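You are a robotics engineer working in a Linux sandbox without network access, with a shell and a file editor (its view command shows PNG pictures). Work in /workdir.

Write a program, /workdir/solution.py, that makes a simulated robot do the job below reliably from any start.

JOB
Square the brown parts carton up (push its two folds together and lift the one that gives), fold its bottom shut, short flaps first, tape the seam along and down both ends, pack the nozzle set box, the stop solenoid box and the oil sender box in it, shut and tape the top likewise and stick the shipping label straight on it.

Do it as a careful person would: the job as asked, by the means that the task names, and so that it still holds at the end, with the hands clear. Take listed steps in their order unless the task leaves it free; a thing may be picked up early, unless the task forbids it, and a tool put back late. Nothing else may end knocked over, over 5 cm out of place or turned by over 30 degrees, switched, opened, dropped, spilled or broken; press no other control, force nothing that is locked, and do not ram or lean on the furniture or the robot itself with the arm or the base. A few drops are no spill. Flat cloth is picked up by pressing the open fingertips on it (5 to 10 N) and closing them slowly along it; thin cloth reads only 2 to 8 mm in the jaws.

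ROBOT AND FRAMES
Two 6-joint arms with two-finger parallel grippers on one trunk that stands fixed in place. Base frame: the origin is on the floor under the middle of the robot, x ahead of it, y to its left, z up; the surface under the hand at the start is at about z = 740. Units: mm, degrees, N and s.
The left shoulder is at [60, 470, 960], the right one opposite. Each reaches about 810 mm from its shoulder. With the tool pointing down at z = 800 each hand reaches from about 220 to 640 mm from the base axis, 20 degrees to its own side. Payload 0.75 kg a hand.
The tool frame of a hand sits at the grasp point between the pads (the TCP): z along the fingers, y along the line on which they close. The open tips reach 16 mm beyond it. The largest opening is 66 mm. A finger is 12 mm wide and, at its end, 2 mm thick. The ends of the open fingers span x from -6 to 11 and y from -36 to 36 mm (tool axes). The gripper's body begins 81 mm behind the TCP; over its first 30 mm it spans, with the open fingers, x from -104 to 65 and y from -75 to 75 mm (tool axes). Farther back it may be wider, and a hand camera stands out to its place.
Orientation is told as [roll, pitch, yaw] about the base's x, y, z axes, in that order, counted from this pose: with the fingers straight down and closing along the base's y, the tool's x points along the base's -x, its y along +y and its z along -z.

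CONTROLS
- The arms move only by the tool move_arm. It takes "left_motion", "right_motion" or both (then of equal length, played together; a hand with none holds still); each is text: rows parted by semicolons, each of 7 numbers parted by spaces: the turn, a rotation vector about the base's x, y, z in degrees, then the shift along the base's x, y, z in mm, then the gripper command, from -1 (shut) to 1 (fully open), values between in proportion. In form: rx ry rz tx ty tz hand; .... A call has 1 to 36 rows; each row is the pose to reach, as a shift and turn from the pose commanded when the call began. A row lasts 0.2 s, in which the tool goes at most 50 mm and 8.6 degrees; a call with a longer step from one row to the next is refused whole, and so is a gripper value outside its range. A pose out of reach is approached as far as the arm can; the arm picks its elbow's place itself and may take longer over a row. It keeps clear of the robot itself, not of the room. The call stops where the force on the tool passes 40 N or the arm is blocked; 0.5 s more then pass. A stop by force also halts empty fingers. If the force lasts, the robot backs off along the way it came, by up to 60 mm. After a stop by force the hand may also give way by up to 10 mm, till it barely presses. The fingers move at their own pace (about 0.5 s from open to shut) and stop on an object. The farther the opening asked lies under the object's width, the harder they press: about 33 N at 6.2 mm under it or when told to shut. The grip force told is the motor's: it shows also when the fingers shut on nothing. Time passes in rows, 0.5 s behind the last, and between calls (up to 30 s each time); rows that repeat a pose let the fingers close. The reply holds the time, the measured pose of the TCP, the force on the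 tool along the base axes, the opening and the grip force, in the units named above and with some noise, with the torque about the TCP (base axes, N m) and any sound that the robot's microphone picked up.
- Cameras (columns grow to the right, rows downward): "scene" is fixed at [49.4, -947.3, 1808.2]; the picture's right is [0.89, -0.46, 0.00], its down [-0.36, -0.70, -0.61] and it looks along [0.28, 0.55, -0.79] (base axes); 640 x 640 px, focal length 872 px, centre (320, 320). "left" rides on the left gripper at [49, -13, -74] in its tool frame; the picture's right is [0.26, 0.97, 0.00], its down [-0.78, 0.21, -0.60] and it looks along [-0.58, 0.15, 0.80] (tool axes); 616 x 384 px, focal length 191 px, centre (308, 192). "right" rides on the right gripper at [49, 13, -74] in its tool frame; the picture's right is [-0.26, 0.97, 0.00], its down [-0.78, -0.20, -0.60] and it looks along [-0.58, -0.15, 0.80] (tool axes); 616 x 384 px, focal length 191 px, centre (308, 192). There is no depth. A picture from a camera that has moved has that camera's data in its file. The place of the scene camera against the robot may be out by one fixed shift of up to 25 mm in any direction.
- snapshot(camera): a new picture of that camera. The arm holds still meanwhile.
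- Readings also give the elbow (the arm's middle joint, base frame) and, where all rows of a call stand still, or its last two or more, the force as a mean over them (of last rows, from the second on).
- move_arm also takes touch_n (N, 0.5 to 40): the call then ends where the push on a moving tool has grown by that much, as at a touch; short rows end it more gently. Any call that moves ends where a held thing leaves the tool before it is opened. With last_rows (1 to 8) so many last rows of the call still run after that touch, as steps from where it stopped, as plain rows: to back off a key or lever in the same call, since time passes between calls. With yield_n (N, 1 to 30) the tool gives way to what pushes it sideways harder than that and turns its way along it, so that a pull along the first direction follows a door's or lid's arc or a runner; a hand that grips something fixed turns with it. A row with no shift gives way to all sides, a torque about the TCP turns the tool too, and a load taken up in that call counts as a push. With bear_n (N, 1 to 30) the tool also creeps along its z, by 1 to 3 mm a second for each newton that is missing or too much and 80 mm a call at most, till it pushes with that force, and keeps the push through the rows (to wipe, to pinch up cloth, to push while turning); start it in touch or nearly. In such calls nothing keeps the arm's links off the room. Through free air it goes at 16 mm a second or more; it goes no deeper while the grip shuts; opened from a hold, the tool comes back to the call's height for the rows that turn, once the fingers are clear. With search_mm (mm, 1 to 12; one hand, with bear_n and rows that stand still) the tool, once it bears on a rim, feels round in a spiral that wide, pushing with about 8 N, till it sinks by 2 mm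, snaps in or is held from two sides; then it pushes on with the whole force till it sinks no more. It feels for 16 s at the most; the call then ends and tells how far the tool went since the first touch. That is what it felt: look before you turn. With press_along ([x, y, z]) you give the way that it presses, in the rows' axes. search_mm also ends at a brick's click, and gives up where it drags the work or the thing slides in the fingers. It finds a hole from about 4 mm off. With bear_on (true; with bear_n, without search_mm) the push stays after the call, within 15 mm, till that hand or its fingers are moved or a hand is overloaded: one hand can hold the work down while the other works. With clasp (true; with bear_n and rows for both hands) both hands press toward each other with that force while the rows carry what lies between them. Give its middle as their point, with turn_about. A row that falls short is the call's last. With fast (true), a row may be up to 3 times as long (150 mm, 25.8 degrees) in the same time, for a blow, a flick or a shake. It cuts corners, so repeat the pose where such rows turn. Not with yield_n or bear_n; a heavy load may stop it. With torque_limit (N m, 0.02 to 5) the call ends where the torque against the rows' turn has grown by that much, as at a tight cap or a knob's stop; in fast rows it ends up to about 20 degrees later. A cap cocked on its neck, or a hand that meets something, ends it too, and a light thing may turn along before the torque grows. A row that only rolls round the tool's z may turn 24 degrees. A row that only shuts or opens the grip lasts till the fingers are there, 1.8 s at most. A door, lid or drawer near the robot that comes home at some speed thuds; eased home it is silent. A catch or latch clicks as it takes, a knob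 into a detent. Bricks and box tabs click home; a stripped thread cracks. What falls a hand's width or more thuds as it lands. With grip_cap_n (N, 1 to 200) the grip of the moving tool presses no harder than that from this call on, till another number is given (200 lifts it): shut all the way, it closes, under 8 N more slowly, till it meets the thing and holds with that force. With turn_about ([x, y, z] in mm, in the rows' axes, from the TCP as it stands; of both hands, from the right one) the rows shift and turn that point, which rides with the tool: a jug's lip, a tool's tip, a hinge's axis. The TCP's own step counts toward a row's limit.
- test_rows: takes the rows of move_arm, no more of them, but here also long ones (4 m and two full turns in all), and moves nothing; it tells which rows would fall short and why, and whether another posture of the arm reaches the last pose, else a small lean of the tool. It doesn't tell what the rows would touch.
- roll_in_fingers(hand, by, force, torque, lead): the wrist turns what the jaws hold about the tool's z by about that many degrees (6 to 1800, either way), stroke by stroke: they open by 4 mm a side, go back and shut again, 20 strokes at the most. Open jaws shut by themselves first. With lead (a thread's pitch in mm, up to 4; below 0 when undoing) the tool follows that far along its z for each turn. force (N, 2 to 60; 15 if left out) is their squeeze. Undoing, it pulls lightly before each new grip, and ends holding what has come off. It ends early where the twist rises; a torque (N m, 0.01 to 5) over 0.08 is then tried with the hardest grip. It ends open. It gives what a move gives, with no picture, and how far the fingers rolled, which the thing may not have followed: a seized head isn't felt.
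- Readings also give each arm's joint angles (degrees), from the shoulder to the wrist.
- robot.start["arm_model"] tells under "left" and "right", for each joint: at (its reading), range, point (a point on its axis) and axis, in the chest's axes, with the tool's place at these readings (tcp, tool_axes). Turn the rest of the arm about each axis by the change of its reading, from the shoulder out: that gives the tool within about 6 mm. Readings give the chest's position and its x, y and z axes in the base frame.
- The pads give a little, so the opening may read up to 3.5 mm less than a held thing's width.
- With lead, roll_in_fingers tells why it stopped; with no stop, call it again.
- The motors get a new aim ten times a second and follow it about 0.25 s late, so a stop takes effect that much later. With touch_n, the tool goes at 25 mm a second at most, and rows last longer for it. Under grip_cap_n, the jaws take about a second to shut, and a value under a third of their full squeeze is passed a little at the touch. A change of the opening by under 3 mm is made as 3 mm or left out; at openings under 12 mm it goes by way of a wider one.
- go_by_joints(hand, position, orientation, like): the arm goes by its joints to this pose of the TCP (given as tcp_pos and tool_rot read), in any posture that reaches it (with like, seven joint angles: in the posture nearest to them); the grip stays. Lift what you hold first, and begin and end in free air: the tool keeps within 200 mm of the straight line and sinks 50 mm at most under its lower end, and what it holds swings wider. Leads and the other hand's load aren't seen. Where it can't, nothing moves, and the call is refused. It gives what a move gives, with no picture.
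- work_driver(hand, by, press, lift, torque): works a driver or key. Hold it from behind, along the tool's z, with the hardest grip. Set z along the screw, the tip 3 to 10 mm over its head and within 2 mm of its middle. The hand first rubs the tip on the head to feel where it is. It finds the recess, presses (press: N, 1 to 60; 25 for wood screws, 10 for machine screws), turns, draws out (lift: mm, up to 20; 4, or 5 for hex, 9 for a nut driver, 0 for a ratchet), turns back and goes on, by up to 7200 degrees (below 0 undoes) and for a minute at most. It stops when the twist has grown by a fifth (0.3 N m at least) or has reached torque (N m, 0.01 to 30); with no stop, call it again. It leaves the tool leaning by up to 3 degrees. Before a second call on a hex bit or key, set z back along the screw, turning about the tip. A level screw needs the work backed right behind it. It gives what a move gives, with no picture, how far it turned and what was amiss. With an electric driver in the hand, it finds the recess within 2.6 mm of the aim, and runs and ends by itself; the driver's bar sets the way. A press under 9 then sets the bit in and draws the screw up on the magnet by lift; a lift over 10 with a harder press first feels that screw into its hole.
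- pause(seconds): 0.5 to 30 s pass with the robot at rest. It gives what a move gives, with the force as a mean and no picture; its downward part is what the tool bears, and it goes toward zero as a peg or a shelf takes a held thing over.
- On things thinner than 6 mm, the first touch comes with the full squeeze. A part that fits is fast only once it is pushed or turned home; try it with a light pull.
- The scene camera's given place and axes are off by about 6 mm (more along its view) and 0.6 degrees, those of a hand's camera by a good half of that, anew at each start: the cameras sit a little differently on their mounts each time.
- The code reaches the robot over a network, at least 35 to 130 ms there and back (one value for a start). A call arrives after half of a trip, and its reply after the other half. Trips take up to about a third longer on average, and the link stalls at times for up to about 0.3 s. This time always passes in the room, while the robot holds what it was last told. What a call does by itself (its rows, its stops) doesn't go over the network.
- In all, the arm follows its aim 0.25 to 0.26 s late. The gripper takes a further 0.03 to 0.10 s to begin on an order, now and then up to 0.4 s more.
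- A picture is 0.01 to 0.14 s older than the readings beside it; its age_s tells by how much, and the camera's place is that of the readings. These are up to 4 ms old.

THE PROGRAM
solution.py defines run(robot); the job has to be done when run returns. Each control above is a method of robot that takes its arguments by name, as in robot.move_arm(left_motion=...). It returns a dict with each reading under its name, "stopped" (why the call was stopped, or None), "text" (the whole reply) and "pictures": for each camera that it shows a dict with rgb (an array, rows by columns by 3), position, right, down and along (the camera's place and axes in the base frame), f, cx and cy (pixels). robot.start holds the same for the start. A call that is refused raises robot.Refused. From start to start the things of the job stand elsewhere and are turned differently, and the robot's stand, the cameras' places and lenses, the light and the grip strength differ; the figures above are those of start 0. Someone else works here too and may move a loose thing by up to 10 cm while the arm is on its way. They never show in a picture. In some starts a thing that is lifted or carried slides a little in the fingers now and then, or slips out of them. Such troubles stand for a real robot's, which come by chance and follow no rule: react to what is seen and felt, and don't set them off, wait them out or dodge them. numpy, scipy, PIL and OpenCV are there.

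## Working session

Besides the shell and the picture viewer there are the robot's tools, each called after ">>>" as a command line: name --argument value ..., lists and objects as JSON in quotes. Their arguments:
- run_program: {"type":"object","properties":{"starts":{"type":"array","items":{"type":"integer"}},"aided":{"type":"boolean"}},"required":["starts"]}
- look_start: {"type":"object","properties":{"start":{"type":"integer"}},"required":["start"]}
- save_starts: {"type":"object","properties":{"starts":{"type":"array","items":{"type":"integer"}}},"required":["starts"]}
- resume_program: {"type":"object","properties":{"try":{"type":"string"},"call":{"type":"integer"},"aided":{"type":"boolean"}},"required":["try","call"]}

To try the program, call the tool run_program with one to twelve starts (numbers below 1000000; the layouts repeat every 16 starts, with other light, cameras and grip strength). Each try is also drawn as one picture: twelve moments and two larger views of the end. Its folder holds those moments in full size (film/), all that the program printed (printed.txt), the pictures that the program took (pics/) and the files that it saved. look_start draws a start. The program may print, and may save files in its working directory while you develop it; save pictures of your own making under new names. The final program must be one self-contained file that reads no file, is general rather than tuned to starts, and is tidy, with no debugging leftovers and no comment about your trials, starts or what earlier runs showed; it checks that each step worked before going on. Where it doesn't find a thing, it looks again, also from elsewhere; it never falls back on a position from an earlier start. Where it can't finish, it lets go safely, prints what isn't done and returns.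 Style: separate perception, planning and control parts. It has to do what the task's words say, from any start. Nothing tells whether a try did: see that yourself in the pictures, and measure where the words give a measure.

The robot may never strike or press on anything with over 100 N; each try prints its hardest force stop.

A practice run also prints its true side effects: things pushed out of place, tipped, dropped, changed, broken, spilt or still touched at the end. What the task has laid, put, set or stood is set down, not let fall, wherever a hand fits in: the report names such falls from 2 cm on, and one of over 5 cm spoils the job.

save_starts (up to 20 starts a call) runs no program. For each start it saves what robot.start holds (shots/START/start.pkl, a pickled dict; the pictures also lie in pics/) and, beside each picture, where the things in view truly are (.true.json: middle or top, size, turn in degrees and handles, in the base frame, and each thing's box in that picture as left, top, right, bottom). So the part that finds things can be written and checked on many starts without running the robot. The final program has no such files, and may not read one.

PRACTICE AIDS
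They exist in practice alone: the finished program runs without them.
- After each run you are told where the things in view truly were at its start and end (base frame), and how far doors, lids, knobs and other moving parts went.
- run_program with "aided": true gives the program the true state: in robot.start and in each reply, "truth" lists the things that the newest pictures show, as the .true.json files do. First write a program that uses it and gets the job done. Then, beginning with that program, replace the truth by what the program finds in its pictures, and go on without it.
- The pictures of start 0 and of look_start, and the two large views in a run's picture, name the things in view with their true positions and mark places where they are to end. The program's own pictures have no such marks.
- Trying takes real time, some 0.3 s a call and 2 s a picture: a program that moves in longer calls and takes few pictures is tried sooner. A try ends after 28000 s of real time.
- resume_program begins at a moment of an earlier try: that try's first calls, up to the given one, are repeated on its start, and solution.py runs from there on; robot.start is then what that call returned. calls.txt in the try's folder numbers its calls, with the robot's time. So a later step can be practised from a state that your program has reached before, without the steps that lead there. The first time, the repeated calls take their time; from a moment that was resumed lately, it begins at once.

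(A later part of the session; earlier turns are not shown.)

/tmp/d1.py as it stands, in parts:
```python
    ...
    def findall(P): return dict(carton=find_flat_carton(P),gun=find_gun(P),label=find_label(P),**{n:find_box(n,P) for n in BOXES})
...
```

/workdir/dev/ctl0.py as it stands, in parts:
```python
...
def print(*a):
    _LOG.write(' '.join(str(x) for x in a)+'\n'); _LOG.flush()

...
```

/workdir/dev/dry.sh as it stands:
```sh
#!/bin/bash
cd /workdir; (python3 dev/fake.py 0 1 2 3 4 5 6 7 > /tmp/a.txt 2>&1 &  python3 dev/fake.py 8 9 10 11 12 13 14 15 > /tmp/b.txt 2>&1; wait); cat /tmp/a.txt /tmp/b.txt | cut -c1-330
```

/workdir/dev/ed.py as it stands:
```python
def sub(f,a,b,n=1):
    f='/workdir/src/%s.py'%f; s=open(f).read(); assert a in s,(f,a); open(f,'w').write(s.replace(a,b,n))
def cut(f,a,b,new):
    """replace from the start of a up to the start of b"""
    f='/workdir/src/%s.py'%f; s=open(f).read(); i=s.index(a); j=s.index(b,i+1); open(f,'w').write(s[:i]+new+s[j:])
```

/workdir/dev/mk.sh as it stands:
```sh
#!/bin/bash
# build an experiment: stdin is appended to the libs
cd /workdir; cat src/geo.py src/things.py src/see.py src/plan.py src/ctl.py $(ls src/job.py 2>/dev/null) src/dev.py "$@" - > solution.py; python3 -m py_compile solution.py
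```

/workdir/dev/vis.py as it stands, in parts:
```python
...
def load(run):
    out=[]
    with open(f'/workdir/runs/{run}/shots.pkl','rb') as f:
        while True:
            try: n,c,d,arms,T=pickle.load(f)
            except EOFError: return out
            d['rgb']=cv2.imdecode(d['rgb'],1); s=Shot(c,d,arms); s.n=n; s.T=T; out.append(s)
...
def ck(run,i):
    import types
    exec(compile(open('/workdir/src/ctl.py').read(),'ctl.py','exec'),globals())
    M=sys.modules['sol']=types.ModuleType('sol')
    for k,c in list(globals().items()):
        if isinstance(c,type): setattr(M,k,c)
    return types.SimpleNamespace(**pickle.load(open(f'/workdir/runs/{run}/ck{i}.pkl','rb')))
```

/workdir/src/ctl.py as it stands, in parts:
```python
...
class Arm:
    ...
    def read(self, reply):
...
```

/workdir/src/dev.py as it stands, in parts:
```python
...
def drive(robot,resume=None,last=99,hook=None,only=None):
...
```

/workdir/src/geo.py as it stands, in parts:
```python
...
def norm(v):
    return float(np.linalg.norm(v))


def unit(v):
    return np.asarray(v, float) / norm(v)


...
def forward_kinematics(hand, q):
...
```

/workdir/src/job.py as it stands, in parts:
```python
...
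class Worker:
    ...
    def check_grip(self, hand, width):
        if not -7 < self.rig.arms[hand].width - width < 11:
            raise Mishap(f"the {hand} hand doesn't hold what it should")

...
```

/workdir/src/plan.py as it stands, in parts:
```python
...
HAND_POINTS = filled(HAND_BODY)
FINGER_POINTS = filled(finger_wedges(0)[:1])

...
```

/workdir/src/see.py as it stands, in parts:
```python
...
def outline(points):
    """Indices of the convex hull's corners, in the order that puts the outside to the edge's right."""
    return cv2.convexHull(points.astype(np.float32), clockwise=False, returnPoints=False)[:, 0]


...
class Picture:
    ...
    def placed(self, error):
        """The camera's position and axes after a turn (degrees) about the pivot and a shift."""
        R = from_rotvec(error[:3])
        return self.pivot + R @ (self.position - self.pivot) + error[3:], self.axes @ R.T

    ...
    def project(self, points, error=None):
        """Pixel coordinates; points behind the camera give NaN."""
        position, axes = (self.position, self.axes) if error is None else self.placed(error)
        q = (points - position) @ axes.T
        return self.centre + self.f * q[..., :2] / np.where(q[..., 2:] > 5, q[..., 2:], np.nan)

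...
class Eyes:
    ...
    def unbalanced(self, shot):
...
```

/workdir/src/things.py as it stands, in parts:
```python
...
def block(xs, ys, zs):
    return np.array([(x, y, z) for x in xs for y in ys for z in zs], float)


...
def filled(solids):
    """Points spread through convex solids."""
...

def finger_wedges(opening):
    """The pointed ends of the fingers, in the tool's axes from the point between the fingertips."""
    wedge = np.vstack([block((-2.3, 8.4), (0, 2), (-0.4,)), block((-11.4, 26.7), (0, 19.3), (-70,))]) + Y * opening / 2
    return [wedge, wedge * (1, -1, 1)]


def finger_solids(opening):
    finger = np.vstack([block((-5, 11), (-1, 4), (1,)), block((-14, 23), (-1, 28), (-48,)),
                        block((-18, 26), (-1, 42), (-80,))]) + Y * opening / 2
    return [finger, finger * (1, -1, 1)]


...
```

```bash
cd /workdir; cat dev/vis.py | head -40; cat > /tmp/a.py <<'EOF'
exec(open('/workdir/dev/vis.py').read())
S=load('111_start26'); d=ck('111_start26',10); eyes=d.eyes
best=[]
for s in S:
    if s.camera=='scene': continue
    other='left' if s.camera=='right' else 'right'
    p,R=forward_kinematics(other,s.arms[other][0]+eyes.offsets[other]); op=s.arms[other][1]
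    pic=eyes.unbalanced(s); v=pic.position-p; px=pic.project(p[None])[0]
    if not (60<px[0]<560 and 60<px[1]<330): continue
    best.append((norm(v)/max(0.05,abs(unit(v)@R[:,0]))**2,s.n,s,p,R,op))
best.sort(key=lambda b:b[0]); ims=[]
for sc,n,s,p,R,op in best[:2]:
    pic=eyes.unbalanced(s); im=np.array(s.data['rgb']).astype(np.uint8); k=5
    im=(255*(im/255.)**0.6).astype(np.uint8)
    c=pic.project((p-40*R[:,2])[None])[0].astype(int); big=cv2.resize(im,None,fx=k,fy=k,interpolation=cv2.INTER_CUBIC)
    for col,So in (((255,0,0),finger_wedges(op)),((0,255,0),finger_solids(op))):
        for so in So:
            q=(pic.project(placed(so,p,R))+.5)*k; cv2.polylines(big,[q[outline(q)].astype(np.int32)],True,col,1)
    ims.append(big[max(0,(c[1]-55)*k):(c[1]+55)*k,max(0,(c[0]-55)*k):(c[0]+55)*k]); print(sc,n,s.camera,op)
from PIL import Image
h=min(i.shape[0] for i in ims); Image.fromarray(np.hstack([i[:h] for i in ims])).save('/tmp/m.png')
EOF
python3 /tmp/a.py
```

```text
import pickle,json,glob,sys,time,os
for _n in ('geo','things','see','plan'): exec(compile(open('/workdir/src/%s.py'%_n).read(),_n+'.py','exec'))
np.set_printoptions(precision=1,suppress=True,linewidth=170)
def load(run):
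    out=[]
    with open(f'/workdir/runs/{run}/shots.pkl','rb') as f:
        while True:
            try: n,c,d,arms,T=pickle.load(f)
            except EOFError: return out
            d['rgb']=cv2.imdecode(d['rgb'],1); s=Shot(c,d,arms); s.n=n; s.T=T; out.append(s)
def alltruth(S):
    T={}
    for s in S: T.update(s.T)
    return T
def draw(P,parts,err=None,scale=1,hid=True,im=None,col=None):
    if im is None:
        im=cv2.resize(P.rgb[:,:,::-1].clip(0,255).astype(np.uint8),None,fx=scale,fy=scale,interpolation=cv2.INTER_CUBIC)
        if hid:
            cs,_=cv2.findContours(P.hidden,cv2.RETR_LIST,cv2.CHAIN_APPROX_SIMPLE); cv2.drawContours(im,[(c*scale).astype(np.int32) for c in cs],-1,(255,0,255),1)
    if parts:
        a,b,bl,pts,nr,cols=outline_samples(P,parts,err,3)
        for c in set(cols):
            k=cols==c; off,seen=edge_offsets(P,c,pts[k],nr[k],3)
            for p,o,s in zip(pts[k],off,seen):
                if np.abs(p).max()<3000: cv2.circle(im,tuple(pixel((p+.5)*scale-.5).tolist()),10,col or ((0,255,0) if abs(o)<2.5 else (0,0,255) if s else (255,128,0)),-1,cv2.LINE_AA,4)
    return im
def tile(ims,cols,out='/tmp/m.png',scale=1):
    h=max(i.shape[0] for i in ims); w=max(i.shape[1] for i in ims)
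    ims=[np.pad(i,((0,h-i.shape[0]),(0,w-i.shape[1]),(0,0))) for i in ims]
    while len(ims)%cols: ims.append(ims[0]*0)
    im=np.vstack([np.hstack(ims[i:i+cols]) for i in range(0,len(ims),cols)])
    cv2.imwrite(out,cv2.resize(im,None,fx=scale,fy=scale,interpolation=cv2.INTER_AREA))
pv=lambda t:vec(*t['centre'][:2],t['yaw'])
def ck(run,i):
    import types
    exec(compile(open('/workdir/src/ctl.py').read(),'ctl.py','exec'),globals())
    M=sys.modules['sol']=types.ModuleType('sol')
    for k,c in list(globals().items()):
        if isinstance(c,type): setattr(M,k,c)
    return types.SimpleNamespace(**pickle.load(open(f'/workdir/runs/{run}/ck{i}.pkl','rb')))
575.8935933404633 514 right 29.9
592.0917516740548 15 left 66.0
```

View /tmp/m.png

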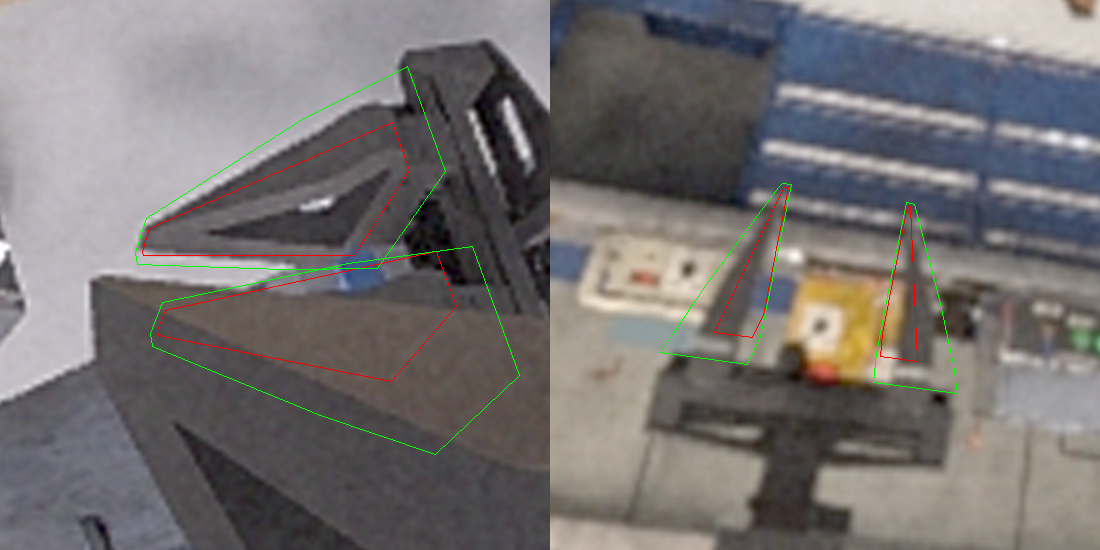

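```bash
cd /workdir; cat dev/dry2.sh; dev/mk.sh <<'EOF'
def run(robot): drive(robot)
EOF
dev/dry2.sh > /tmp/before.txt 2>&1
python3 - <<'EOF'
exec(open('/workdir/dev/ed.py').read())
sub('things','''def finger_wedges(opening):
    """The pointed ends of the fingers, in the tool's axes from the point between the fingertips."""
    wedge = np.vstack([block((-2.3, 8.4), (0, 2), (-0.4,)), block((-11.4, 26.7), (0, 19.3), (-70,))]) + Y * opening / 2
''','''def finger_wedges(opening, root=19.3):
    """The pointed ends of the fingers, in the tool's axes from the point between the fingertips."""
    wedge = np.vstack([block((-2.3, 8.4), (0, 2), (-0.4,)), block((-11.4, 26.7), (0, root), (-70,))]) + Y * opening / 2
''')
sub('plan','FINGER_POINTS = filled(finger_wedges(0)[:1])','FINGER_POINTS = filled(finger_wedges(0, root=31)[:1])')
sub('job','if not -7 < self.rig','if not -12 < self.rig')
EOF
dev/mk.sh <<'EOF'
def run(robot): drive(robot)
EOF
dev/dry2.sh > /tmp/after.txt 2>&1; cut -c1-170 /tmp/before.txt; echo; diff /tmp/before.txt /tmp/after.txt | grep '^>' | cut -c1-170; grep -n "check_grip" src/job.py | cut -c1-110
```

```text
#!/bin/bash
cd /workdir; dev/dry.sh >/dev/null 2>&1; cat /tmp/a.txt /tmp/b.txt | sed 's/ | arms fold_sides[a-z_]* -[0-9]//g; s/ | ck7:#[0-9]* right [^|]*//; s/ | ck1:#0 [^|]*//; s/== ck17 @[0-9]* t=[0-9]* END | //' | cut -c1-${1:-200}
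0 | takes 6 | ['8,25'] | ck1:#45 left [ 68. 69. 48. -17. 19. 21.] 31 | ck1:#53 left [ 68. 69. 48. -17. 19. 21.] 31 | ck2:DIP r 1,-30,123,28,75,-69 > 83,-28,135,-56,61,0 1
1 | takes 5 | ['8,15'] | ck2:DIP r 16,-25,119,24,67,-55 > 86,-0,109,-54,76,13 1048/999/1030 stand_upturned | ck6:DIP l 91,13,82,-34,74,77 > 31,22,101,92,78,-111 1031/934/
2 | takes 4 | ['8,15'] | ck2:DIP r 24,-23,118,21,63,-46 > 87,6,101,-54,77,12 1048/1004/1030 stand_upturned | ck6:DIP l 91,13,82,-34,74,77 > 31,22,101,92,78,-111 1031/934/
3 | takes 4 | ['14,15']| ck6:DIP l 91,13,82,-34,74,77 > 31,22,101,92,78,-111 1031/934/1030 tip_over | ck15:DIP l 91,16,92,-37,64,85 > -11,9,97,31,69,-86 961/937/979 _loc 
4 | takes 4 | ['8,15'] | ck2:DIP r 16,-25,119,24,67,-55 > 86,-0,109,-54,76,13 1048/999/1030 stand_upturned | ck6:DIP l 91,13,82,-34,74,77 > 31,22,101,92,78,-111 1031/934/
5 | takes 5 | ['8,15'] | ck2:DIP r 26,-26,120,21,63,-44 > 89,6,101,-53,79,13 1048/1005/1030 stand_upturned | ck6:DIP l 91,13,82,-34,74,77 > 31,22,101,92,78,-111 1031/934/
6 | takes 6 | ['8,15'] | ck2:DIP r 11,-29,122,25,70,-59 > 89,-4,114,-54,77,15 1048/997/1030 stand_upturned | ck6:DIP l 91,13,82,-34,74,77 > 31,22,101,92,78,-111 1031/934/
7 | takes 5 | ['8,15'] | ck2:DIP r 17,-19,114,24,66,-54 > 79,-5,115,-56,64,5 1048/998/1030 stand_upturned | ck6:DIP l 91,13,82,-34,74,77 > 31,22,101,92,78,-111 1031/934/1
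8 | takes 5 | ['8,15'] | ck2:DIP r 11,-29,122,25,70,-59 > 89,-4,114,-54,77,15 1048/997/1030 stand_upturned | ck6:DIP l 91,13,82,-34,74,77 > 31,22,101,92,78,-111 1031/934/
9 | takes 5 | ['8,15'] | ck2:DIP r 12,-23,118,25,68,-59 > 83,-2,111,-55,73,12 1048/996/1030 stand_upturned | ck6:DIP l 91,13,82,-34,74,77 > 31,22,101,92,78,-111 1031/934/
10 | takes 7 | ['8,15'] | ck2:DIP r 4,-33,125,27,74,-65 > 91,-9,119,-53,79,17 1048/995/1030 stand_upturned | ck6:DIP l 91,13,82,-34,74,77 > 31,22,101,92,78,-111 1031/934/
11 | takes 6 | ['8,15'] | ck2:DIP r 4,-30,123,27,74,-65 > 88,-9,119,-54,77,15 1048/994/1030 stand_upturned | ck6:DIP l 91,13,82,-34,74,77 > 31,22,101,92,78,-111 1031/934/
12 | takes 7 | ['8,15'] | ck2:DIP r 1,-33,125,28,76,-68 > 91,-11,121,-53,79,17 1048/994/1030 stand_upturned | ck6:DIP l 91,13,82,-34,74,77 > 31,22,101,92,78,-111 1031/934
13 | takes 4 | ['8,15'] | ck2:DIP r 12,-23,118,25,68,-59 > 83,-2,111,-55,73,12 1048/996/1030 stand_upturned | ck6:DIP l 91,13,82,-34,74,77 > 31,22,101,92,78,-111 1031/934
14 | takes 6 | ['8,15']| ck2:DIP r 4,-30,123,27,74,-65 > 88,-9,119,-54,77,15 1048/994/1030 stand_upturned | ck6:DIP l 91,13,82,-34,74,77 > 31,22,101,92,78,-111 1031/934/1
15 | takes 6 | ['8,15'] | ck2:DIP r -6,-30,123,29,78,-75 > 82,-33,139,-55,62,-2 1048/992/1030 stand_upturned | ck3:#85 left [ 66. 47. 25. 8. 99. -42.] 5 | ck6:DIP l 91,17

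> 1 | takes 5 | ['8,15'] | ck2:DIP r 16,-25,119,24,67,-55 > 86,-0,109,-54,76,13 1048/999/1030 stand_upturned | ck6:DIP l 91,13,82,-34,74,77 > 31,22,101,92,78,-111 1031/93
> 4 | takes 4 | ['8,15'] | ck2:DIP r 19,-25,119,23,66,-52 > 86,2,106,-54,76,12 1048/1001/1030 stand_upturned | ck6:DIP l 91,13,82,-34,74,77 > 31,22,101,92,78,-111 1031/93
> 5 | takes 5 | ['8,15'] | ck2:DIP r 29,-25,119,19,62,-42 > 89,8,98,-53,79,12 1048/1007/1030 stand_upturned | ck6:DIP l 91,13,82,-34,74,77 > 31,22,101,92,78,-111 1031/934
> 14 | takes 6 | ['8,15']| ck2:DIP r 4,-30,123,27,74,-65 > 88,-9,119,-54,77,15 1048/994/1030 stand_upturned | ck6:DIP l 91,13,82,-34,74,77 > 31,22,101,92,78,-111 1031/934
69:    def check_grip(self, hand, width):
207:    worker.check_grip(hand, BOXES[name][2])
221:    worker.check_grip(hold.hand, BOXES[name][2])
234:            worker.check_grip(hold.hand, BOXES[name][2])
251:    worker.check_grip("right", GUN_HANDLE_WIDTH)
258:    worker.check_grip("right", GUN_HANDLE_WIDTH)
261:    worker.check_grip("right", GUN_HANDLE_WIDTH)
527:        worker.check_grip("right", GUN_HANDLE_WIDTH)
542:    worker.check_grip("right", GUN_HANDLE_WIDTH)
581:    worker.check_grip("right", GUN_HANDLE_WIDTH)
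631:    worker.check_grip("left", width)
634:    worker.check_grip("left", width)
638:    worker.check_grip("left", width)
```

>>> run_program --starts '[35,41,47,42,37,45]' --aided true

```text
start 35: the program ran to its end; ended at 1273 s after 698 calls; force stops 0; side effects: none; picture: runs/122_start35/film.png
truly, at the start (base frame, mm): brown parts carton middle [437.0, -37.0, 742.0], turned -67.0 degrees; nozzle set box middle [332.0, 293.0, 756.0], turned 116.0 degrees; brown parts carton inside top [396.0, -55.0, 813.0], turned -67.0 degrees; stop solenoid box middle [436.0, 280.0, 762.0], turned -118.0 degrees; oil sender box middle [577.0, 84.0, 760.0], turned 177.0 degrees; shipping label middle [570.0, 246.0, 815.0], turned -113.0 degrees; brown parts carton left bottom flap middle [349.0, -43.0, 748.0], turned to 0.0 degrees (shut 90.0, open 0.0); brown parts carton front bottom flap middle [357.0, -72.0, 742.0], turned to 0.0 degrees (shut 90.0, open 0.0); brown parts carton back bottom flap middle [413.0, -200.0, 751.0], turned to 0.0 degrees (shut 90.0, open 0.0); brown parts carton left wall middle [425.0, -10.0, 748.0], turned to 2.0 degrees (shut 90.0, open 0.0); brown parts carton back wall middle [492.0, -166.0, 751.0], turned to 178.0 degrees (shut 90.0, open 0.0); brown parts carton left top flap middle [500.0, 23.0, 748.0], turned to 0.0 degrees (shut 90.0, open 0.0); brown parts carton front top flap middle [516.0, -3.0, 742.0], turned to 0.0 degrees (shut 90.0, open 0.0); brown parts carton back top flap middle [571.0, -131.0, 751.0], turned to 0.0 degrees (shut 90.0, open 0.0); blue tape gun middle [439.0, -383.0, 769.0], turned -1.0 degrees; label feeder middle [601.0, 233.0, 777.0], turned -113.0 degrees
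truly, at the end (base frame, mm): brown parts carton middle [394.0, -5.0, 792.0], turned -20.0 degrees; shipping label middle [570.0, 246.0, 815.0], turned -113.0 degrees; brown parts carton right top flap middle [434.0, -98.0, 839.0], turned to 90.0 degrees (shut 90.0, open 0.0); brown parts carton left top flap middle [310.0, -50.0, 839.0], turned to 90.0 degrees (shut 90.0, open 0.0); brown parts carton back top flap middle [362.0, -109.0, 843.0], turned to 90.2 degrees (shut 90.0, open 0.0); brown parts carton front top flap middle [382.0, -39.0, 843.0], turned to 90.3 degrees (shut 90.0, open 0.0); brown parts carton back wall middle [350.0, -142.0, 792.0], turned to 92.4 degrees (shut 90.0, open 0.0); blue tape gun middle [494.0, -373.0, 769.0], turned -8.0 degrees; brown parts carton right wall middle [468.0, -109.0, 792.0], turned to 87.6 degrees (shut 90.0, open 0.0); brown parts carton left wall middle [276.0, -39.0, 792.0], turned to 87.6 degrees (shut 90.0, open 0.0); label feeder middle [601.0, 233.0, 777.0], turned -113.0 degrees; leaflet middle [799.0, -112.0, 873.0], turned -94.0 degrees
truly, parts that move: brown parts carton left bottom flap turns from 90 (shut) to 0 (open) degrees: 0 at the start, 0 to 172 on the way, 89.7 at the end; brown parts carton front bottom flap turns from 90 (shut) to 0 (open) degrees: 0 at the start, -1.5 to 90.5 on the way, 90 at the end; brown parts carton back bottom flap turns from 90 (shut) to 0 (open) degrees: 0 at the start, -1.5 to 90.5 on the way, 90 at the end; brown parts carton left wall turns from 90 (shut) to 0 (open) degrees: 2 at the start, 2 to 135 on the way, 87.6 at the end; brown parts carton back wall turns from 90 (shut) to 0 (open) degrees: 178 at the start, 45 to 178 on the way, 92.4 at the end;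 brown parts carton left top flap turns from 90 (shut) to 0 (open) degrees: 0 at the start, 0 to 135.1 on the way, 90 at the end; brown parts carton front top flap turns from 90 (shut) to 0 (open) degrees: 0 at the start, -116.3 to 90.7 on the way, 90.3 at the end; brown parts carton back top flap turns from 90 (shut) to 0 (open) degrees: 0 at the start, -114.1 to 90.3 on the way, 90.2 at the end

start 41: the program ran to its end; ended at 839 s after 496 calls; force stops 0; side effects: none; picture: runs/122_start41/film.png
truly, at the start (base frame, mm): brown parts carton middle [313.0, -139.0, 742.0], turned -71.0 degrees; nozzle set box middle [322.0, 168.0, 756.0], turned -15.0 degrees; brown parts carton inside top [271.0, -153.0, 813.0], turned -71.0 degrees; stop solenoid box middle [381.0, 261.0, 762.0], turned -81.0 degrees; oil sender box middle [416.0, 75.0, 760.0], turned -97.0 degrees; shipping label middle [530.0, 179.0, 815.0], turned -70.0 degrees; brown parts carton left wall middle [303.0, -111.0, 748.0], turned to 2.0 degrees (shut 90.0, open 0.0); brown parts carton left bottom flap middle [225.0, -137.0, 748.0], turned to 0.0 degrees (shut 90.0, open 0.0); brown parts carton front bottom flap middle [232.0, -167.0, 742.0], turned to 0.0 degrees (shut 90.0, open 0.0); brown parts carton left top flap middle [381.0, -84.0, 748.0], turned to 0.0 degrees (shut 90.0, open 0.0); label feeder middle [561.0, 190.0, 777.0], turned -70.0 degrees; brown parts carton front top flap middle [395.0, -111.0, 742.0], turned to 0.0 degrees (shut 90.0, open 0.0); brown parts carton back wall middle [359.0, -271.0, 751.0], turned to 178.0 degrees (shut 90.0, open 0.0); brown parts carton back bottom flap middle [277.0, -299.0, 751.0], turned to 0.0 degrees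 (shut 90.0, open 0.0); brown parts carton back top flap middle [440.0, -243.0, 751.0], turned to 0.0 degrees (shut 90.0, open 0.0); brown parts carton right wall middle [368.0, -300.0, 744.0], turned to 2.0 degrees (shut 90.0, open 0.0)
truly, at the end (base frame, mm): brown parts carton middle [390.0, 6.0, 792.0], turned -22.0 degrees; shipping label middle [381.0, -33.0, 845.0], turned -111.0 degrees; blue tape gun middle [490.0, -488.0, 769.0], turned -16.0 degrees; brown parts carton back top flap middle [355.0, -96.0, 843.0], turned to 90.0 degrees (shut 90.0, open 0.0); brown parts carton back wall middle [342.0, -129.0, 792.0], turned to 92.7 degrees (shut 90.0, open 0.0); brown parts carton right top flap middle [427.0, -88.0, 839.0], turned to 90.0 degrees (shut 90.0, open 0.0); label feeder middle [561.0, 190.0, 777.0], turned -70.0 degrees; brown parts carton front top flap middle [377.0, -27.0, 843.0], turned to 90.4 degrees (shut 90.0, open 0.0); brown parts carton left top flap middle [305.0, -35.0, 839.0], turned to 90.0 degrees (shut 90.0, open 0.0); brown parts carton right wall middle [460.0, -100.0, 792.0], turned to 87.3 degrees (shut 90.0, open 0.0); brown parts carton back bottom flap middle [355.0, -96.0, 742.0], turned to 90.0 degrees (shut 90.0, open 0.0); brown parts carton left wall middle [272.0, -23.0, 792.0], turned to 87.3 degrees (shut 90.0, open 0.0)
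truly, parts that move: brown parts carton left wall turns from 90 (shut) to 0 (open) degrees: 2 at the start, 2 to 135 on the way, 87.3 at the end; brown parts carton left bottom flap turns from 90 (shut) to 0 (open) degrees: 0 at the start, 0 to 172 on the way, 89.8 at the end; brown parts carton front bottom flap turns from 90 (shut) to 0 (open) degrees: 0 at the start, 0 to 90.5 on the way, 90.1 at the end; brown parts carton left top flap turns from 90 (shut) to 0 (open) degrees: 0 at the start, 0 to 133.5 on the way, 90 at the end; brown parts carton front top flap turns from 90 (shut) to 0 (open) degrees: 0 at the start, -113.9 to 90.6 on the way, 90.4 at the end; brown parts carton back wall turns from 90 (shut) to 0 (open) degrees: 178 at the start, 45 to 178 on the way, 92.7 at the end; brown parts carton back bottom flap turns from 90 (shut) to 0 (open) degrees: 0 at the start, 0 to 90.5 on the way, 90 at the end; brown parts carton back top flap turns from 90 (shut) to 0 (open) degrees: 0 at the start, -116.8 to 90.3 on the way, 90 at the end

start 47: the program ran to its end; ended at 782 s after 532 calls; force stops 0; side effects: none; picture: runs/122_start47/film.png
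truly, at the start (base frame, mm): brown parts carton middle [409.0, -259.0, 742.0], turned -85.0 degrees; nozzle set box middle [376.0, 8.0, 756.0], turned 160.0 degrees; brown parts carton inside top [365.0, -263.0, 813.0], turned -85.0 degrees; stop solenoid box middle [298.0, -121.0, 762.0], turned -98.0 degrees; oil sender box middle [360.0, 147.0, 760.0], turned 133.0 degrees; shipping label middle [523.0, 23.0, 815.0], turned -91.0 degrees; brown parts carton back bottom flap middle [335.0, -406.0, 751.0], turned to 0.0 degrees (shut 90.0, open 0.0); brown parts carton back wall middle [421.0, -398.0, 751.0], turned to 178.0 degrees (shut 90.0, open 0.0); brown parts carton front bottom flap middle [323.0, -266.0, 742.0], turned to 0.0 degrees (shut 90.0, open 0.0); brown parts carton left bottom flap middle [325.0, -236.0, 748.0], turned to 0.0 degrees (shut 90.0, open 0.0); brown parts carton left wall middle [407.0, -229.0, 748.0], turned to 2.0 degrees (shut 90.0, open 0.0); brown parts carton right bottom flap middle [342.0, -435.0, 744.0], turned to -0.0 degrees (shut 90.0, open 0.0); brown parts carton right wall middle [424.0, -429.0, 744.0], turned to 2.0 degrees (shut 90.0, open 0.0); brown parts carton back top flap middle [507.0, -391.0, 751.0], turned to 0.0 degrees (shut 90.0, open 0.0); brown parts carton left top flap middle [489.0, -222.0, 748.0], turned to 0.0 degrees (shut 90.0, open 0.0); brown parts carton front top flap middle [495.0, -252.0, 742.0], turned to 0.0 degrees (shut 90.0, open 0.0)
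truly, at the end (base frame, mm): brown parts carton middle [384.0, -17.0, 792.0], turned -19.0 degrees; shipping label middle [523.0, 23.0, 815.0], turned -91.0 degrees; brown parts carton front top flap middle [376.0, -41.0, 869.0], turned to 43.1 degrees (shut 90.0, open 0.0); brown parts carton back top flap middle [349.0, -135.0, 872.0], turned to 35.8 degrees (shut 90.0, open 0.0); brown parts carton back wall middle [342.0, -155.0, 792.0], turned to 92.1 degrees (shut 90.0, open 0.0); brown parts carton left top flap middle [301.0, -63.0, 840.0], turned to 88.1 degrees (shut 90.0, open 0.0); label feeder middle [556.0, 22.0, 777.0], turned -91.0 degrees; blue tape gun middle [650.0, -305.0, 767.0], turned -102.0 degrees; brown parts carton left wall middle [267.0, -53.0, 792.0], turned to 87.9 degrees (shut 90.0, open 0.0); brown parts carton right wall middle [459.0, -120.0, 792.0], turned to 87.9 degrees (shut 90.0, open 0.0)
truly, parts that move: brown parts carton back bottom flap turns from 90 (shut) to 0 (open) degrees: 0 at the start, 0 to 90.5 on the way, 90 at the end; brown parts carton back wall turns from 90 (shut) to 0 (open) degrees: 178 at the start, 45 to 178 on the way, 92.1 at the end; brown parts carton front bottom flap turns from 90 (shut) to 0 (open) degrees: 0 at the start, 0 to 90.6 on the way, 90.1 at the end; brown parts carton left bottom flap turns from 90 (shut) to 0 (open) degrees: 0 at the start, 0 to 172 on the way, 89.7 at the end; brown parts carton left wall turns from 90 (shut) to 0 (open) degrees: 2 at the start, 2 to 135 on the way, 87.9 at the end; brown parts carton right bottom flap turns from 90 (shut) to 0 (open) degrees: -0 at the start, -0 to 172 on the way, 89.7 at the end; brown parts carton right wall turns from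 90 (shut) to 0 (open) degrees: 2 at the start, 2 to 135 on the way, 87.9 at the end; brown parts carton back top flap turns from 90 (shut) to 0 (open) degrees: 0 at the start, -120.6 to 90.3 on the way, 35.8 at the end

start 42: the program ran to its end; ended at 898 s after 527 calls; force stops 0; side effects: none; picture: runs/122_start42/film.png
truly, at the start (base frame, mm): brown parts carton middle [415.0, -198.0, 742.0], turned -91.0 degrees; nozzle set box middle [314.0, 136.0, 756.0], turned -58.0 degrees; brown parts carton inside top [370.0, -197.0, 813.0], turned -91.0 degrees; stop solenoid box middle [366.0, 9.0, 762.0], turned 155.0 degrees; oil sender box middle [564.0, -2.0, 760.0], turned 101.0 degrees; shipping label middle [488.0, 113.0, 815.0], turned -56.0 degrees; brown parts carton back wall middle [412.0, -338.0, 751.0], turned to 178.0 degrees (shut 90.0, open 0.0); brown parts carton back top flap middle [498.0, -339.0, 751.0], turned to 0.0 degrees (shut 90.0, open 0.0); brown parts carton back bottom flap middle [326.0, -336.0, 751.0], turned to 0.0 degrees (shut 90.0, open 0.0); brown parts carton left wall middle [415.0, -168.0, 748.0], turned to 2.0 degrees (shut 90.0, open 0.0); brown parts carton front top flap middle [501.0, -199.0, 742.0], turned to 0.0 degrees (shut 90.0, open 0.0); brown parts carton left top flap middle [498.0, -169.0, 748.0], turned to 0.0 degrees (shut 90.0, open 0.0); brown parts carton front bottom flap middle [328.0, -196.0, 742.0], turned to 0.0 degrees (shut 90.0, open 0.0); brown parts carton left bottom flap middle [333.0, -166.0, 748.0], turned to 0.0 degrees (shut 90.0, open 0.0); blue tape gun middle [429.0, -536.0, 769.0], turned -2.0 degrees; leaflet middle [762.0, -343.0, 873.0], turned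 -93.0 degrees
truly, at the end (base frame, mm): brown parts carton middle [383.0, -1.0, 792.0], turned -20.0 degrees; shipping label middle [373.0, -36.0, 845.0], turned -110.0 degrees; blue tape gun middle [449.0, -536.0, 769.0], turned 1.0 degrees; brown parts carton back top flap middle [351.0, -104.0, 843.0], turned to 90.0 degrees (shut 90.0, open 0.0); brown parts carton back wall middle [338.0, -138.0, 792.0], turned to 91.9 degrees (shut 90.0, open 0.0); brown parts carton right top flap middle [423.0, -93.0, 839.0], turned to 90.0 degrees (shut 90.0, open 0.0); label feeder middle [516.0, 132.0, 777.0], turned -55.0 degrees; brown parts carton left top flap middle [299.0, -46.0, 839.0], turned to 90.0 degrees (shut 90.0, open 0.0); brown parts carton right wall middle [457.0, -104.0, 792.0], turned to 88.1 degrees (shut 90.0, open 0.0); brown parts carton front top flap middle [371.0, -35.0, 843.0], turned to 90.3 degrees (shut 90.0, open 0.0); brown parts carton left wall middle [265.0, -35.0, 792.0], turned to 88.1 degrees (shut 90.0, open 0.0)
truly, parts that move: brown parts carton back wall turns from 90 (shut) to 0 (open) degrees: 178 at the start, 45 to 178 on the way, 91.9 at the end; brown parts carton back top flap turns from 90 (shut) to 0 (open) degrees: 0 at the start, -114.7 to 90.3 on the way, 90 at the end; brown parts carton back bottom flap turns from 90 (shut) to 0 (open) degrees: 0 at the start, 0 to 90.5 on the way, 90 at the end; brown parts carton left wall turns from 90 (shut) to 0 (open) degrees: 2 at the start, 2 to 135 on the way, 88.1 at the end; brown parts carton front top flap turns from 90 (shut) to 0 (open) degrees: 0 at the start, -111.6 to 90.4 on the way, 90.3 at the end; brown parts carton left top flap turns from 90 (shut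) to 0 (open) degrees: 0 at the start, 0 to 132.8 on the way, 90 at the end; brown parts carton front bottom flap turns from 90 (shut) to 0 (open) degrees: 0 at the start, 0 to 90.5 on the way, 90.1 at the end; brown parts carton left bottom flap turns from 90 (shut) to 0 (open) degrees: 0 at the start, 0 to 172 on the way, 89.7 at the end

start 37: the program ran to its end; ended at 982 s after 544 calls; force stops 1, the hardest at 40 N; side effects: none; picture: runs/122_start37/film.png
truly, at the start (base frame, mm): brown parts carton middle [382.0, -45.0, 742.0], turned -88.0 degrees; nozzle set box middle [345.0, 104.0, 756.0], turned -179.0 degrees; brown parts carton inside top [338.0, -47.0, 813.0], turned -88.0 degrees; stop solenoid box middle [615.0, 76.0, 762.0], turned -102.0 degrees; oil sender box middle [303.0, 340.0, 760.0], turned 41.0 degrees; shipping label middle [485.0, 244.0, 815.0], turned -80.0 degrees; brown parts carton back bottom flap middle [301.0, -188.0, 751.0], turned to 0.0 degrees (shut 90.0, open 0.0); brown parts carton back wall middle [388.0, -185.0, 751.0], turned to 178.0 degrees (shut 90.0, open 0.0); brown parts carton front bottom flap middle [296.0, -48.0, 742.0], turned to 0.0 degrees (shut 90.0, open 0.0); brown parts carton left bottom flap middle [299.0, -18.0, 748.0], turned to 0.0 degrees (shut 90.0, open 0.0); brown parts carton left wall middle [381.0, -15.0, 748.0], turned to 2.0 degrees (shut 90.0, open 0.0); brown parts carton back top flap middle [474.0, -182.0, 751.0], turned to 0.0 degrees (shut 90.0, open 0.0); label feeder middle [517.0, 250.0, 777.0], turned -80.0 degrees; brown parts carton front top flap middle [469.0, -42.0, 742.0], turned to 0.0 degrees (shut 90.0, open 0.0); brown parts carton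 left top flap middle [464.0, -12.0, 748.0], turned to 0.0 degrees (shut 90.0, open 0.0); blue tape gun middle [450.0, -396.0, 769.0], turned -1.0 degrees
truly, at the end (base frame, mm): brown parts carton middle [400.0, -8.0, 861.0], turned 155.0 degrees; nozzle set box middle [337.0, 238.0, 756.0], turned -180.0 degrees; brown parts carton inside top [369.0, -73.0, 906.0], turned 155.0 degrees; stop solenoid box middle [546.0, 117.0, 762.0], turned -91.0 degrees; oil sender box middle [303.0, 340.0, 760.0], turned 41.0 degrees; shipping label middle [485.0, 244.0, 815.0], turned -80.0 degrees; brown parts carton right bottom flap middle [306.0, -45.0, 904.0], turned to 97.2 degrees (shut 90.0, open 0.0); brown parts carton right wall middle [274.0, -29.0, 861.0], turned to 87.2 degrees (shut 90.0, open 0.0); brown parts carton left bottom flap middle [427.0, -98.0, 904.0], turned to 96.5 degrees (shut 90.0, open 0.0); brown parts carton left wall middle [459.0, -115.0, 861.0], turned to 87.2 degrees (shut 90.0, open 0.0); brown parts carton back bottom flap middle [348.0, -103.0, 912.0], turned to 90.0 degrees (shut 90.0, open 0.0); brown parts carton front bottom flap middle [385.0, -40.0, 912.0], turned to 90.5 degrees (shut 90.0, open 0.0); brown parts carton right top flap middle [274.0, -28.0, 779.0], turned to 0.0 degrees (shut 90.0, open 0.0); brown parts carton back wall middle [333.0, -135.0, 861.0], turned to 92.8 degrees (shut 90.0, open 0.0); brown parts carton left top flap middle [459.0, -115.0, 779.0], turned to 0.0 degrees (shut 90.0, open 0.0); blue tape gun middle [513.0, -388.0, 769.0], turned -5.0 degrees
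truly, parts that move: brown parts carton back bottom flap turns from 90 (shut) to 0 (open) degrees: 0 at the start, 0 to 90.5 on the way, 90 at the end; brown parts carton back wall turns from 90 (shut) to 0 (open) degrees: 178 at the start, 45 to 178 on the way, 92.8 at the end; brown parts carton front bottom flap turns from 90 (shut) to 0 (open) degrees: 0 at the start, 0 to 90.5 on the way, 90.5 at the end; brown parts carton left bottom flap turns from 90 (shut) to 0 (open) degrees: 0 at the start, 0 to 172 on the way, 96.5 at the end; brown parts carton left wall turns from 90 (shut) to 0 (open) degrees: 2 at the start, 2 to 135 on the way, 87.2 at the end; brown parts carton back top flap turns from 90 (shut) to 0 (open) degrees: 0 at the start, -2.1 to 2.5 on the way, 0.9 at the end; brown parts carton front top flap turns from 90 (shut) to 0 (open) degrees: 0 at the start, -1.9 to 0.9 on the way, -0.3 at the end; brown parts carton left top flap turns from 90 (shut) to 0 (open) degrees: 0 at the start, 0 to 0 on the way, 0 at the end

start 45: the program ran to its end; ended at 1711 s after 1011 calls; force stops 0; side effects: none; picture: runs/122_start45/film.png
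truly, at the start (base frame, mm): brown parts carton middle [337.0, -33.0, 742.0], turned -20.0 degrees; nozzle set box middle [323.0, 403.0, 756.0], turned 137.0 degrees; brown parts carton inside top [322.0, -75.0, 813.0], turned -20.0 degrees; stop solenoid box middle [543.0, 161.0, 762.0], turned -83.0 degrees; oil sender box middle [401.0, 122.0, 760.0], turned 15.0 degrees; shipping label middle [382.0, 253.0, 815.0], turned -98.0 degrees; label feeder middle [414.0, 249.0, 777.0], turned -98.0 degrees; brown parts carton left bottom flap middle [281.0, -100.0, 748.0], turned to 0.0 degrees (shut 90.0, open 0.0); brown parts carton front bottom flap middle [307.0, -114.0, 742.0], turned to 0.0 degrees (shut 90.0, open 0.0); brown parts carton left wall middle [309.0, -23.0, 748.0], turned to 2.0 degrees (shut 90.0, open 0.0); brown parts carton back bottom flap middle [439.0, -163.0, 751.0], turned to 0.0 degrees (shut 90.0, open 0.0); brown parts carton back wall middle [469.0, -82.0, 751.0], turned to 178.0 degrees (shut 90.0, open 0.0); brown parts carton left top flap middle [338.0, 55.0, 748.0], turned to 0.0 degrees (shut 90.0, open 0.0); brown parts carton front top flap middle [367.0, 48.0, 742.0], turned to 0.0 degrees (shut 90.0, open 0.0); brown parts carton back top flap middle [499.0, -1.0, 751.0], turned to 0.0 degrees (shut 90.0, open 0.0); blue tape gun middle [431.0, -341.0, 769.0], turned -10.0 degrees
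truly, at the end (base frame, mm): brown parts carton middle [408.0, -23.0, 792.0], turned -18.0 degrees; shipping label middle [396.0, -56.0, 845.0], turned -108.0 degrees; label feeder middle [414.0, 249.0, 777.0], turned -98.0 degrees; blue tape gun middle [429.0, -336.0, 769.0], turned -10.0 degrees; brown parts carton back top flap middle [373.0, -126.0, 843.0], turned to 89.9 degrees (shut 90.0, open 0.0); brown parts carton back wall middle [362.0, -159.0, 792.0], turned to 90.0 degrees (shut 90.0, open 0.0); brown parts carton right top flap middle [448.0, -112.0, 839.0], turned to 90.0 degrees (shut 90.0, open 0.0); brown parts carton left top flap middle [322.0, -70.0, 839.0], turned to 90.0 degrees (shut 90.0, open 0.0); brown parts carton front top flap middle [397.0, -57.0, 843.0], turned to 90.3 degrees (shut 90.0, open 0.0); brown parts carton right wall middle [482.0, -124.0, 792.0], turned to 90.0 degrees (shut 90.0, open 0.0); brown parts carton left wall middle [288.0, -59.0, 792.0], turned to 90.0 degrees (shut 90.0, open 0.0)
truly, parts that move: brown parts carton left bottom flap turns from 90 (shut) to 0 (open) degrees: 0 at the start, 0 to 172 on the way, 89.8 at the end; brown parts carton front bottom flap turns from 90 (shut) to 0 (open) degrees: 0 at the start, 0 to 91 on the way, 90 at the end; brown parts carton left wall turns from 90 (shut) to 0 (open) degrees: 2 at the start, 2 to 135 on the way, 90 at the end; brown parts carton back bottom flap turns from 90 (shut) to 0 (open) degrees: 0 at the start, 0 to 91 on the way, 90.1 at the end; brown parts carton back wall turns from 90 (shut) to 0 (open) degrees: 178 at the start, 45 to 178 on the way, 90 at the end; brown parts carton left top flap turns from 90 (shut) to 0 (open) degrees: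 0 at the start, 0 to 129 on the way, 90 at the end; brown parts carton front top flap turns from 90 (shut) to 0 (open) degrees: 0 at the start, -111.9 to 90.4 on the way, 90.3 at the end; brown parts carton back top flap turns from 90 (shut) to 0 (open) degrees: 0 at the start, -113.2 to 90.3 on the way, 89.9 at the end
```

```bash
cd /workdir; cat dev/sum.py; for d in runs/122_*; do echo "$d $(tail -2 $d/log.txt | tr '\n' ' ' | cut -c1-100)"; grep "MISHAP\|UNFIN\|False\|NOT SEEN\|Error\|thud" $d/log.txt | cut -c1-150; done
```

```text
"""Compact summary of the logs of a run number: python3 dev/sum.py 100 [starts] [-from ck] """
import sys,glob,re
a=sys.argv[1:]; lo,hi=0,99
if '-k' in a: i=a.index('-k'); r=a[i+1].split('-'); lo=int(r[0]); hi=int(r[-1]); a=a[:i]+a[i+2:]
brief='-b' in a; a=[x for x in a if x!='-b']
for d in sorted(glob.glob('/workdir/runs/%03d_start*'%int(a[0])),key=lambda d:int(d.split('start')[1])):
    st=d.split('start')[1]
    if len(a)>1 and st not in a[1:]: continue
    out=[]; ck=0; last=''
    for l in open(d+'/log.txt').read().split('\n'):
        if l.startswith('=='): ck=int(l.split()[1][2:]); last=l; 
        if not l.strip() or not lo<=ck<=hi: continue
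        if l.startswith('=='): out.append('\n[%d@%s]'%(ck,l.split()[2][1:])) if not brief else 0; continue
        if 'glance' in l and 'None' not in l: continue
        if brief and l.startswith('#') and not re.search('None|NOT|False|tilt|^# true|is_packed oil',l): continue
        l=re.sub(r"\['heard: (.*)'\]",r'\1',l.strip()).replace('sees_standing ','').replace('find_','').replace('true ','T').replace('stopped in row ','r').replace('the force on the tool passed its limit','force')
        if brief and l.startswith('SND') and not re.search('thud|crack',l): continue
        if l.startswith(('IKWARN','STOP')):
            warn=warn+1 if out and out[-1].startswith(('IKWARN','STOP','[%d]IKWARN'%ck,'[%d]STOP'%ck)) else 0
            if warn>1: continue
            l=l.replace("hand out of reach, approached as far as the arm can",'OOR').replace(' (1 is at the shoulder)','')[:110]
        if l.startswith('SND') and set(re.findall('[a-z]+',l))=={'rip'} and out[-1].startswith('SND'): continue
        out.append(('[%d]'%ck if brief else '')+l[:230]+';')
    print('--- %s'%st,last[3:],' '.join(out))
runs/122_start35 #698 sees_standing 365,-77,-19,84,104,117,107 true 372,-74,-18 b90 f90 l90 r90 w88 UNFINISHED the ta
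  MISHAP#290 the left hand doesn't hold what it should < take_box:1831 check_grip:1695
#310 is_packed oil False nozz(-50,15,-82)y-3t0 stop(61,4,-74)y1t0
UNFINISHED the tape doesn't cover the seam and both ends
runs/122_start37 #542 is_taped False  UNFINISHED the tape doesn't cover the seam and both ends 
  MISHAP#44 a finger has landed on the stop solenoid box < move_box:1856 take_box:1829
  MISHAP#63 a hand has run into something < clear_space:1907 move_box:1857
  MISHAP#63 a hand has run into something < hop:1686 rise:1678
#246 is_taped False 
#321 is_taped False 
#396 is_taped False 
#468 is_taped False 
#542 is_taped False 
UNFINISHED the tape doesn't cover the seam and both ends
runs/122_start41 #495 locate tape 491,-486,344 err 1,2,0 == ck17 @496 t=839.2 END 
runs/122_start42 #526 locate tape 447,-537,1 err -2,-1,-0 == ck17 @527 t=898.5 END 
runs/122_start45 #1010 locate tape 434,-326,352 err 5,10,2 == ck17 @1011 t=1710.8 END 
#227 is_taped False 
#301 is_taped False 
#376 is_taped False 
  MISHAP#391 the right hand doesn't hold what it should < take_gun:2151 check_grip:1695
  MISHAP#391 the right hand doesn't hold what it should < lay_gun:1882 check_grip:1695
#411 is_taped False 
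#718 is_taped False 
#789 is_taped False 
runs/122_start47   IKWARN#468 right [ -66.   50.   37.   27.  128. -140.] 16 UNFINISHED the tape gun is nowhere to be
  MISHAP#49 the left hand doesn't hold what it should < move_box:1858 check_grip:1695
  MISHAP#49 the left hand doesn't hold what it should < return_box:1845 check_grip:1695
  MISHAP#106 the left hand doesn't hold what it should < move_box:1858 check_grip:1695
  MISHAP#106 the left hand doesn't hold what it should < return_box:1845 check_grip:1695
  SND#277 ['heard: thud']
  MISHAP#280 the right hand doesn't hold what it should < lay_gun:1885 check_grip:1695
  MISHAP#280 the right hand doesn't hold what it should < put_gun_down:2205 check_grip:1695
UNFINISHED the tape gun is nowhere to be seen
```

```bash
cd /workdir; for d in runs/122_start{35,37,45,41,42,47}; do echo -n "$d: "; grep "find_held_gun\|SND\|is_taped" $d/log.txt | python3 -c "
import sys,re
o=''
for l in sys.stdin:
    if 'find_held' in l: o+='\n   %s %s'%(l.split()[0],l.split()[2])
    elif 'is_taped' in l: o+=' '+l.split()[2]
    else: o+=' '+l.split('#')[1].split()[0][-2:]+''.join(x[0] for x in re.findall(r'\w+',l.split('heard:')[1]))
print(o)"; done; cat dev/tapepics.py
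```

```text
runs/122_start35: 
   #140 1,-4,6,-0,2,-2 46rr 47rrr 55rrrrr 56r 57rrs True
   #416 4,-3,6,-0,-1,-2 22rsrsr 23rrr 31rrrrr 32r 33s
   #477 5,-2,5,-0,-3,-2 83rsrsr 84rrr 92rrrrr 93r 94s
   #537 1,-3,6,-1,3,-2 43rsrsr 44rrr 52rrrrr 53r 54s
   #599 1,-3,6,-1,3,-2 05rsrsr 06rrr 14rrrrr 16s
   #661 -0,-3,7,-1,2,-2 67rsrsr 68rrr 76rrrrr 77r 78s
runs/122_start37: 
   #197 1,2,3,-1,3,-1 03rr 04rrr 12rrrr 14s False
   #272 -3,1,4,-0,2,-1 78rr 79rrr 87rrrr 88r 89s False
   #347 -0,1,2,-1,2,-1 53rr 54rr 55r 62rrrrr 63r 65s False
   #419 -1,1,3,-0,2,-1 25rr 26rrr 28r 34rrrrr 35r 37s False
   #493 -1,2,3,-1,2,-1 99rr 00rrr 01r 08rrrrr 09r 11s False
runs/122_start45: 
   #178 1,2,5,-0,4,1 84r 85rr 86r 93rrrrr 95r 01s False
   #252 2,2,7,-0,5,0 58rr 59rr 60r 67rrrrrr 69r 75s False
   #327 2,2,6,0,5,-0 33rr 34rrr 42rrrrr 44r 50s False False
   #437 -2,3,3,0,2,0 43rr 44rr 45r 52rrrr 53r 54rrs True
   #670 2,2,6,0,5,-0 76rr 77rrr 78r 85rrrrr 86rr 87r 92s False
   #741 -1,2,6,0,4,1 47rr 48rrr 49r 56rrrrr 58r 63s False
   #815 -0,3,2,1,2,0 21rr 22rrr 30rrrrrr 32rrsrs
   #877 -3,1,5,0,3,0 83rr 84rrr 92rrrr 93r 94r 99s True
runs/122_start41: 
   #156 3,3,6,-1,-2,-1 62rr 63rrrr 66r 71rrrrrr 72r 73rs True
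   #383 4,3,7,-1,-4,0 89rr 90rrrr 91r 98rrrrr 99r 00rrs True
runs/122_start42: 
   #201 1,-1,4,0,2,-2 07rr 08rrrr 16rrrrr 17r 18rs True
   #423 2,-1,6,-0,3,-2 29rr 30rrrr 31r 38rrrrr 39rr 40rrs True
runs/122_start47: 
   #250 4,2,3,1,3,0 56rr 57rrr 58r 65rrrrr 66r 67rrs 77t True
"""python3 dev/tapepics.py RUN_startN [ckrun] : near and far ends at each is_taped"""
exec(open('/workdir/dev/vis.py').read())
import re
ims=[]
for run in sys.argv[1:]:
    S=load(run); po=None
    for l in open(f'/workdir/runs/{run}/log.txt'):
        m=re.match(r'== ck(\d+)',l)
        if m: k=int(m[1])
        m=re.match(r'#(\d+) sees_standing (\S+)',l)
        if m and m[2]!='NOT': po=vec(*map(float,m[2].split(',')))[:3]; a=int(m[1])
        m=re.match(r'#(\d+) is_taped (\w+)',l)
        if not m: continue
        w=ck(run,k); mo=on_bench(po,w.top); sh=[s for s in S if a<s.n<=int(m[1]) and s.camera!='scene']
        for cam,x in (('left',-100),('right',100)):
            s=[s for s in sh if s.camera==cam][-1]; c=w.eyes.picture(s).project(mo.at(x,0,-20)[None])[0].astype(int)
            im=np.pad(s.data['rgb'][:,:,::-1],((100,100),(100,100),(0,0)))[c[1]+45:c[1]+155,c[0]+40:c[0]+160]
            im=cv2.resize(np.clip(im*1.3,0,255).astype(np.uint8),None,fx=1.7,fy=1.7,interpolation=cv2.INTER_CUBIC)
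            ims.append(cv2.putText(im,run.split('start')[1]+' '+m[2][0],(2,14),0,0.5,(255,0,0),2))
tile(ims,min(8,len(ims)))
```

```bash
cd /workdir; python3 dev/tapepics.py 122_start37 122_start45 122_start35
```

```text
(no output)
```

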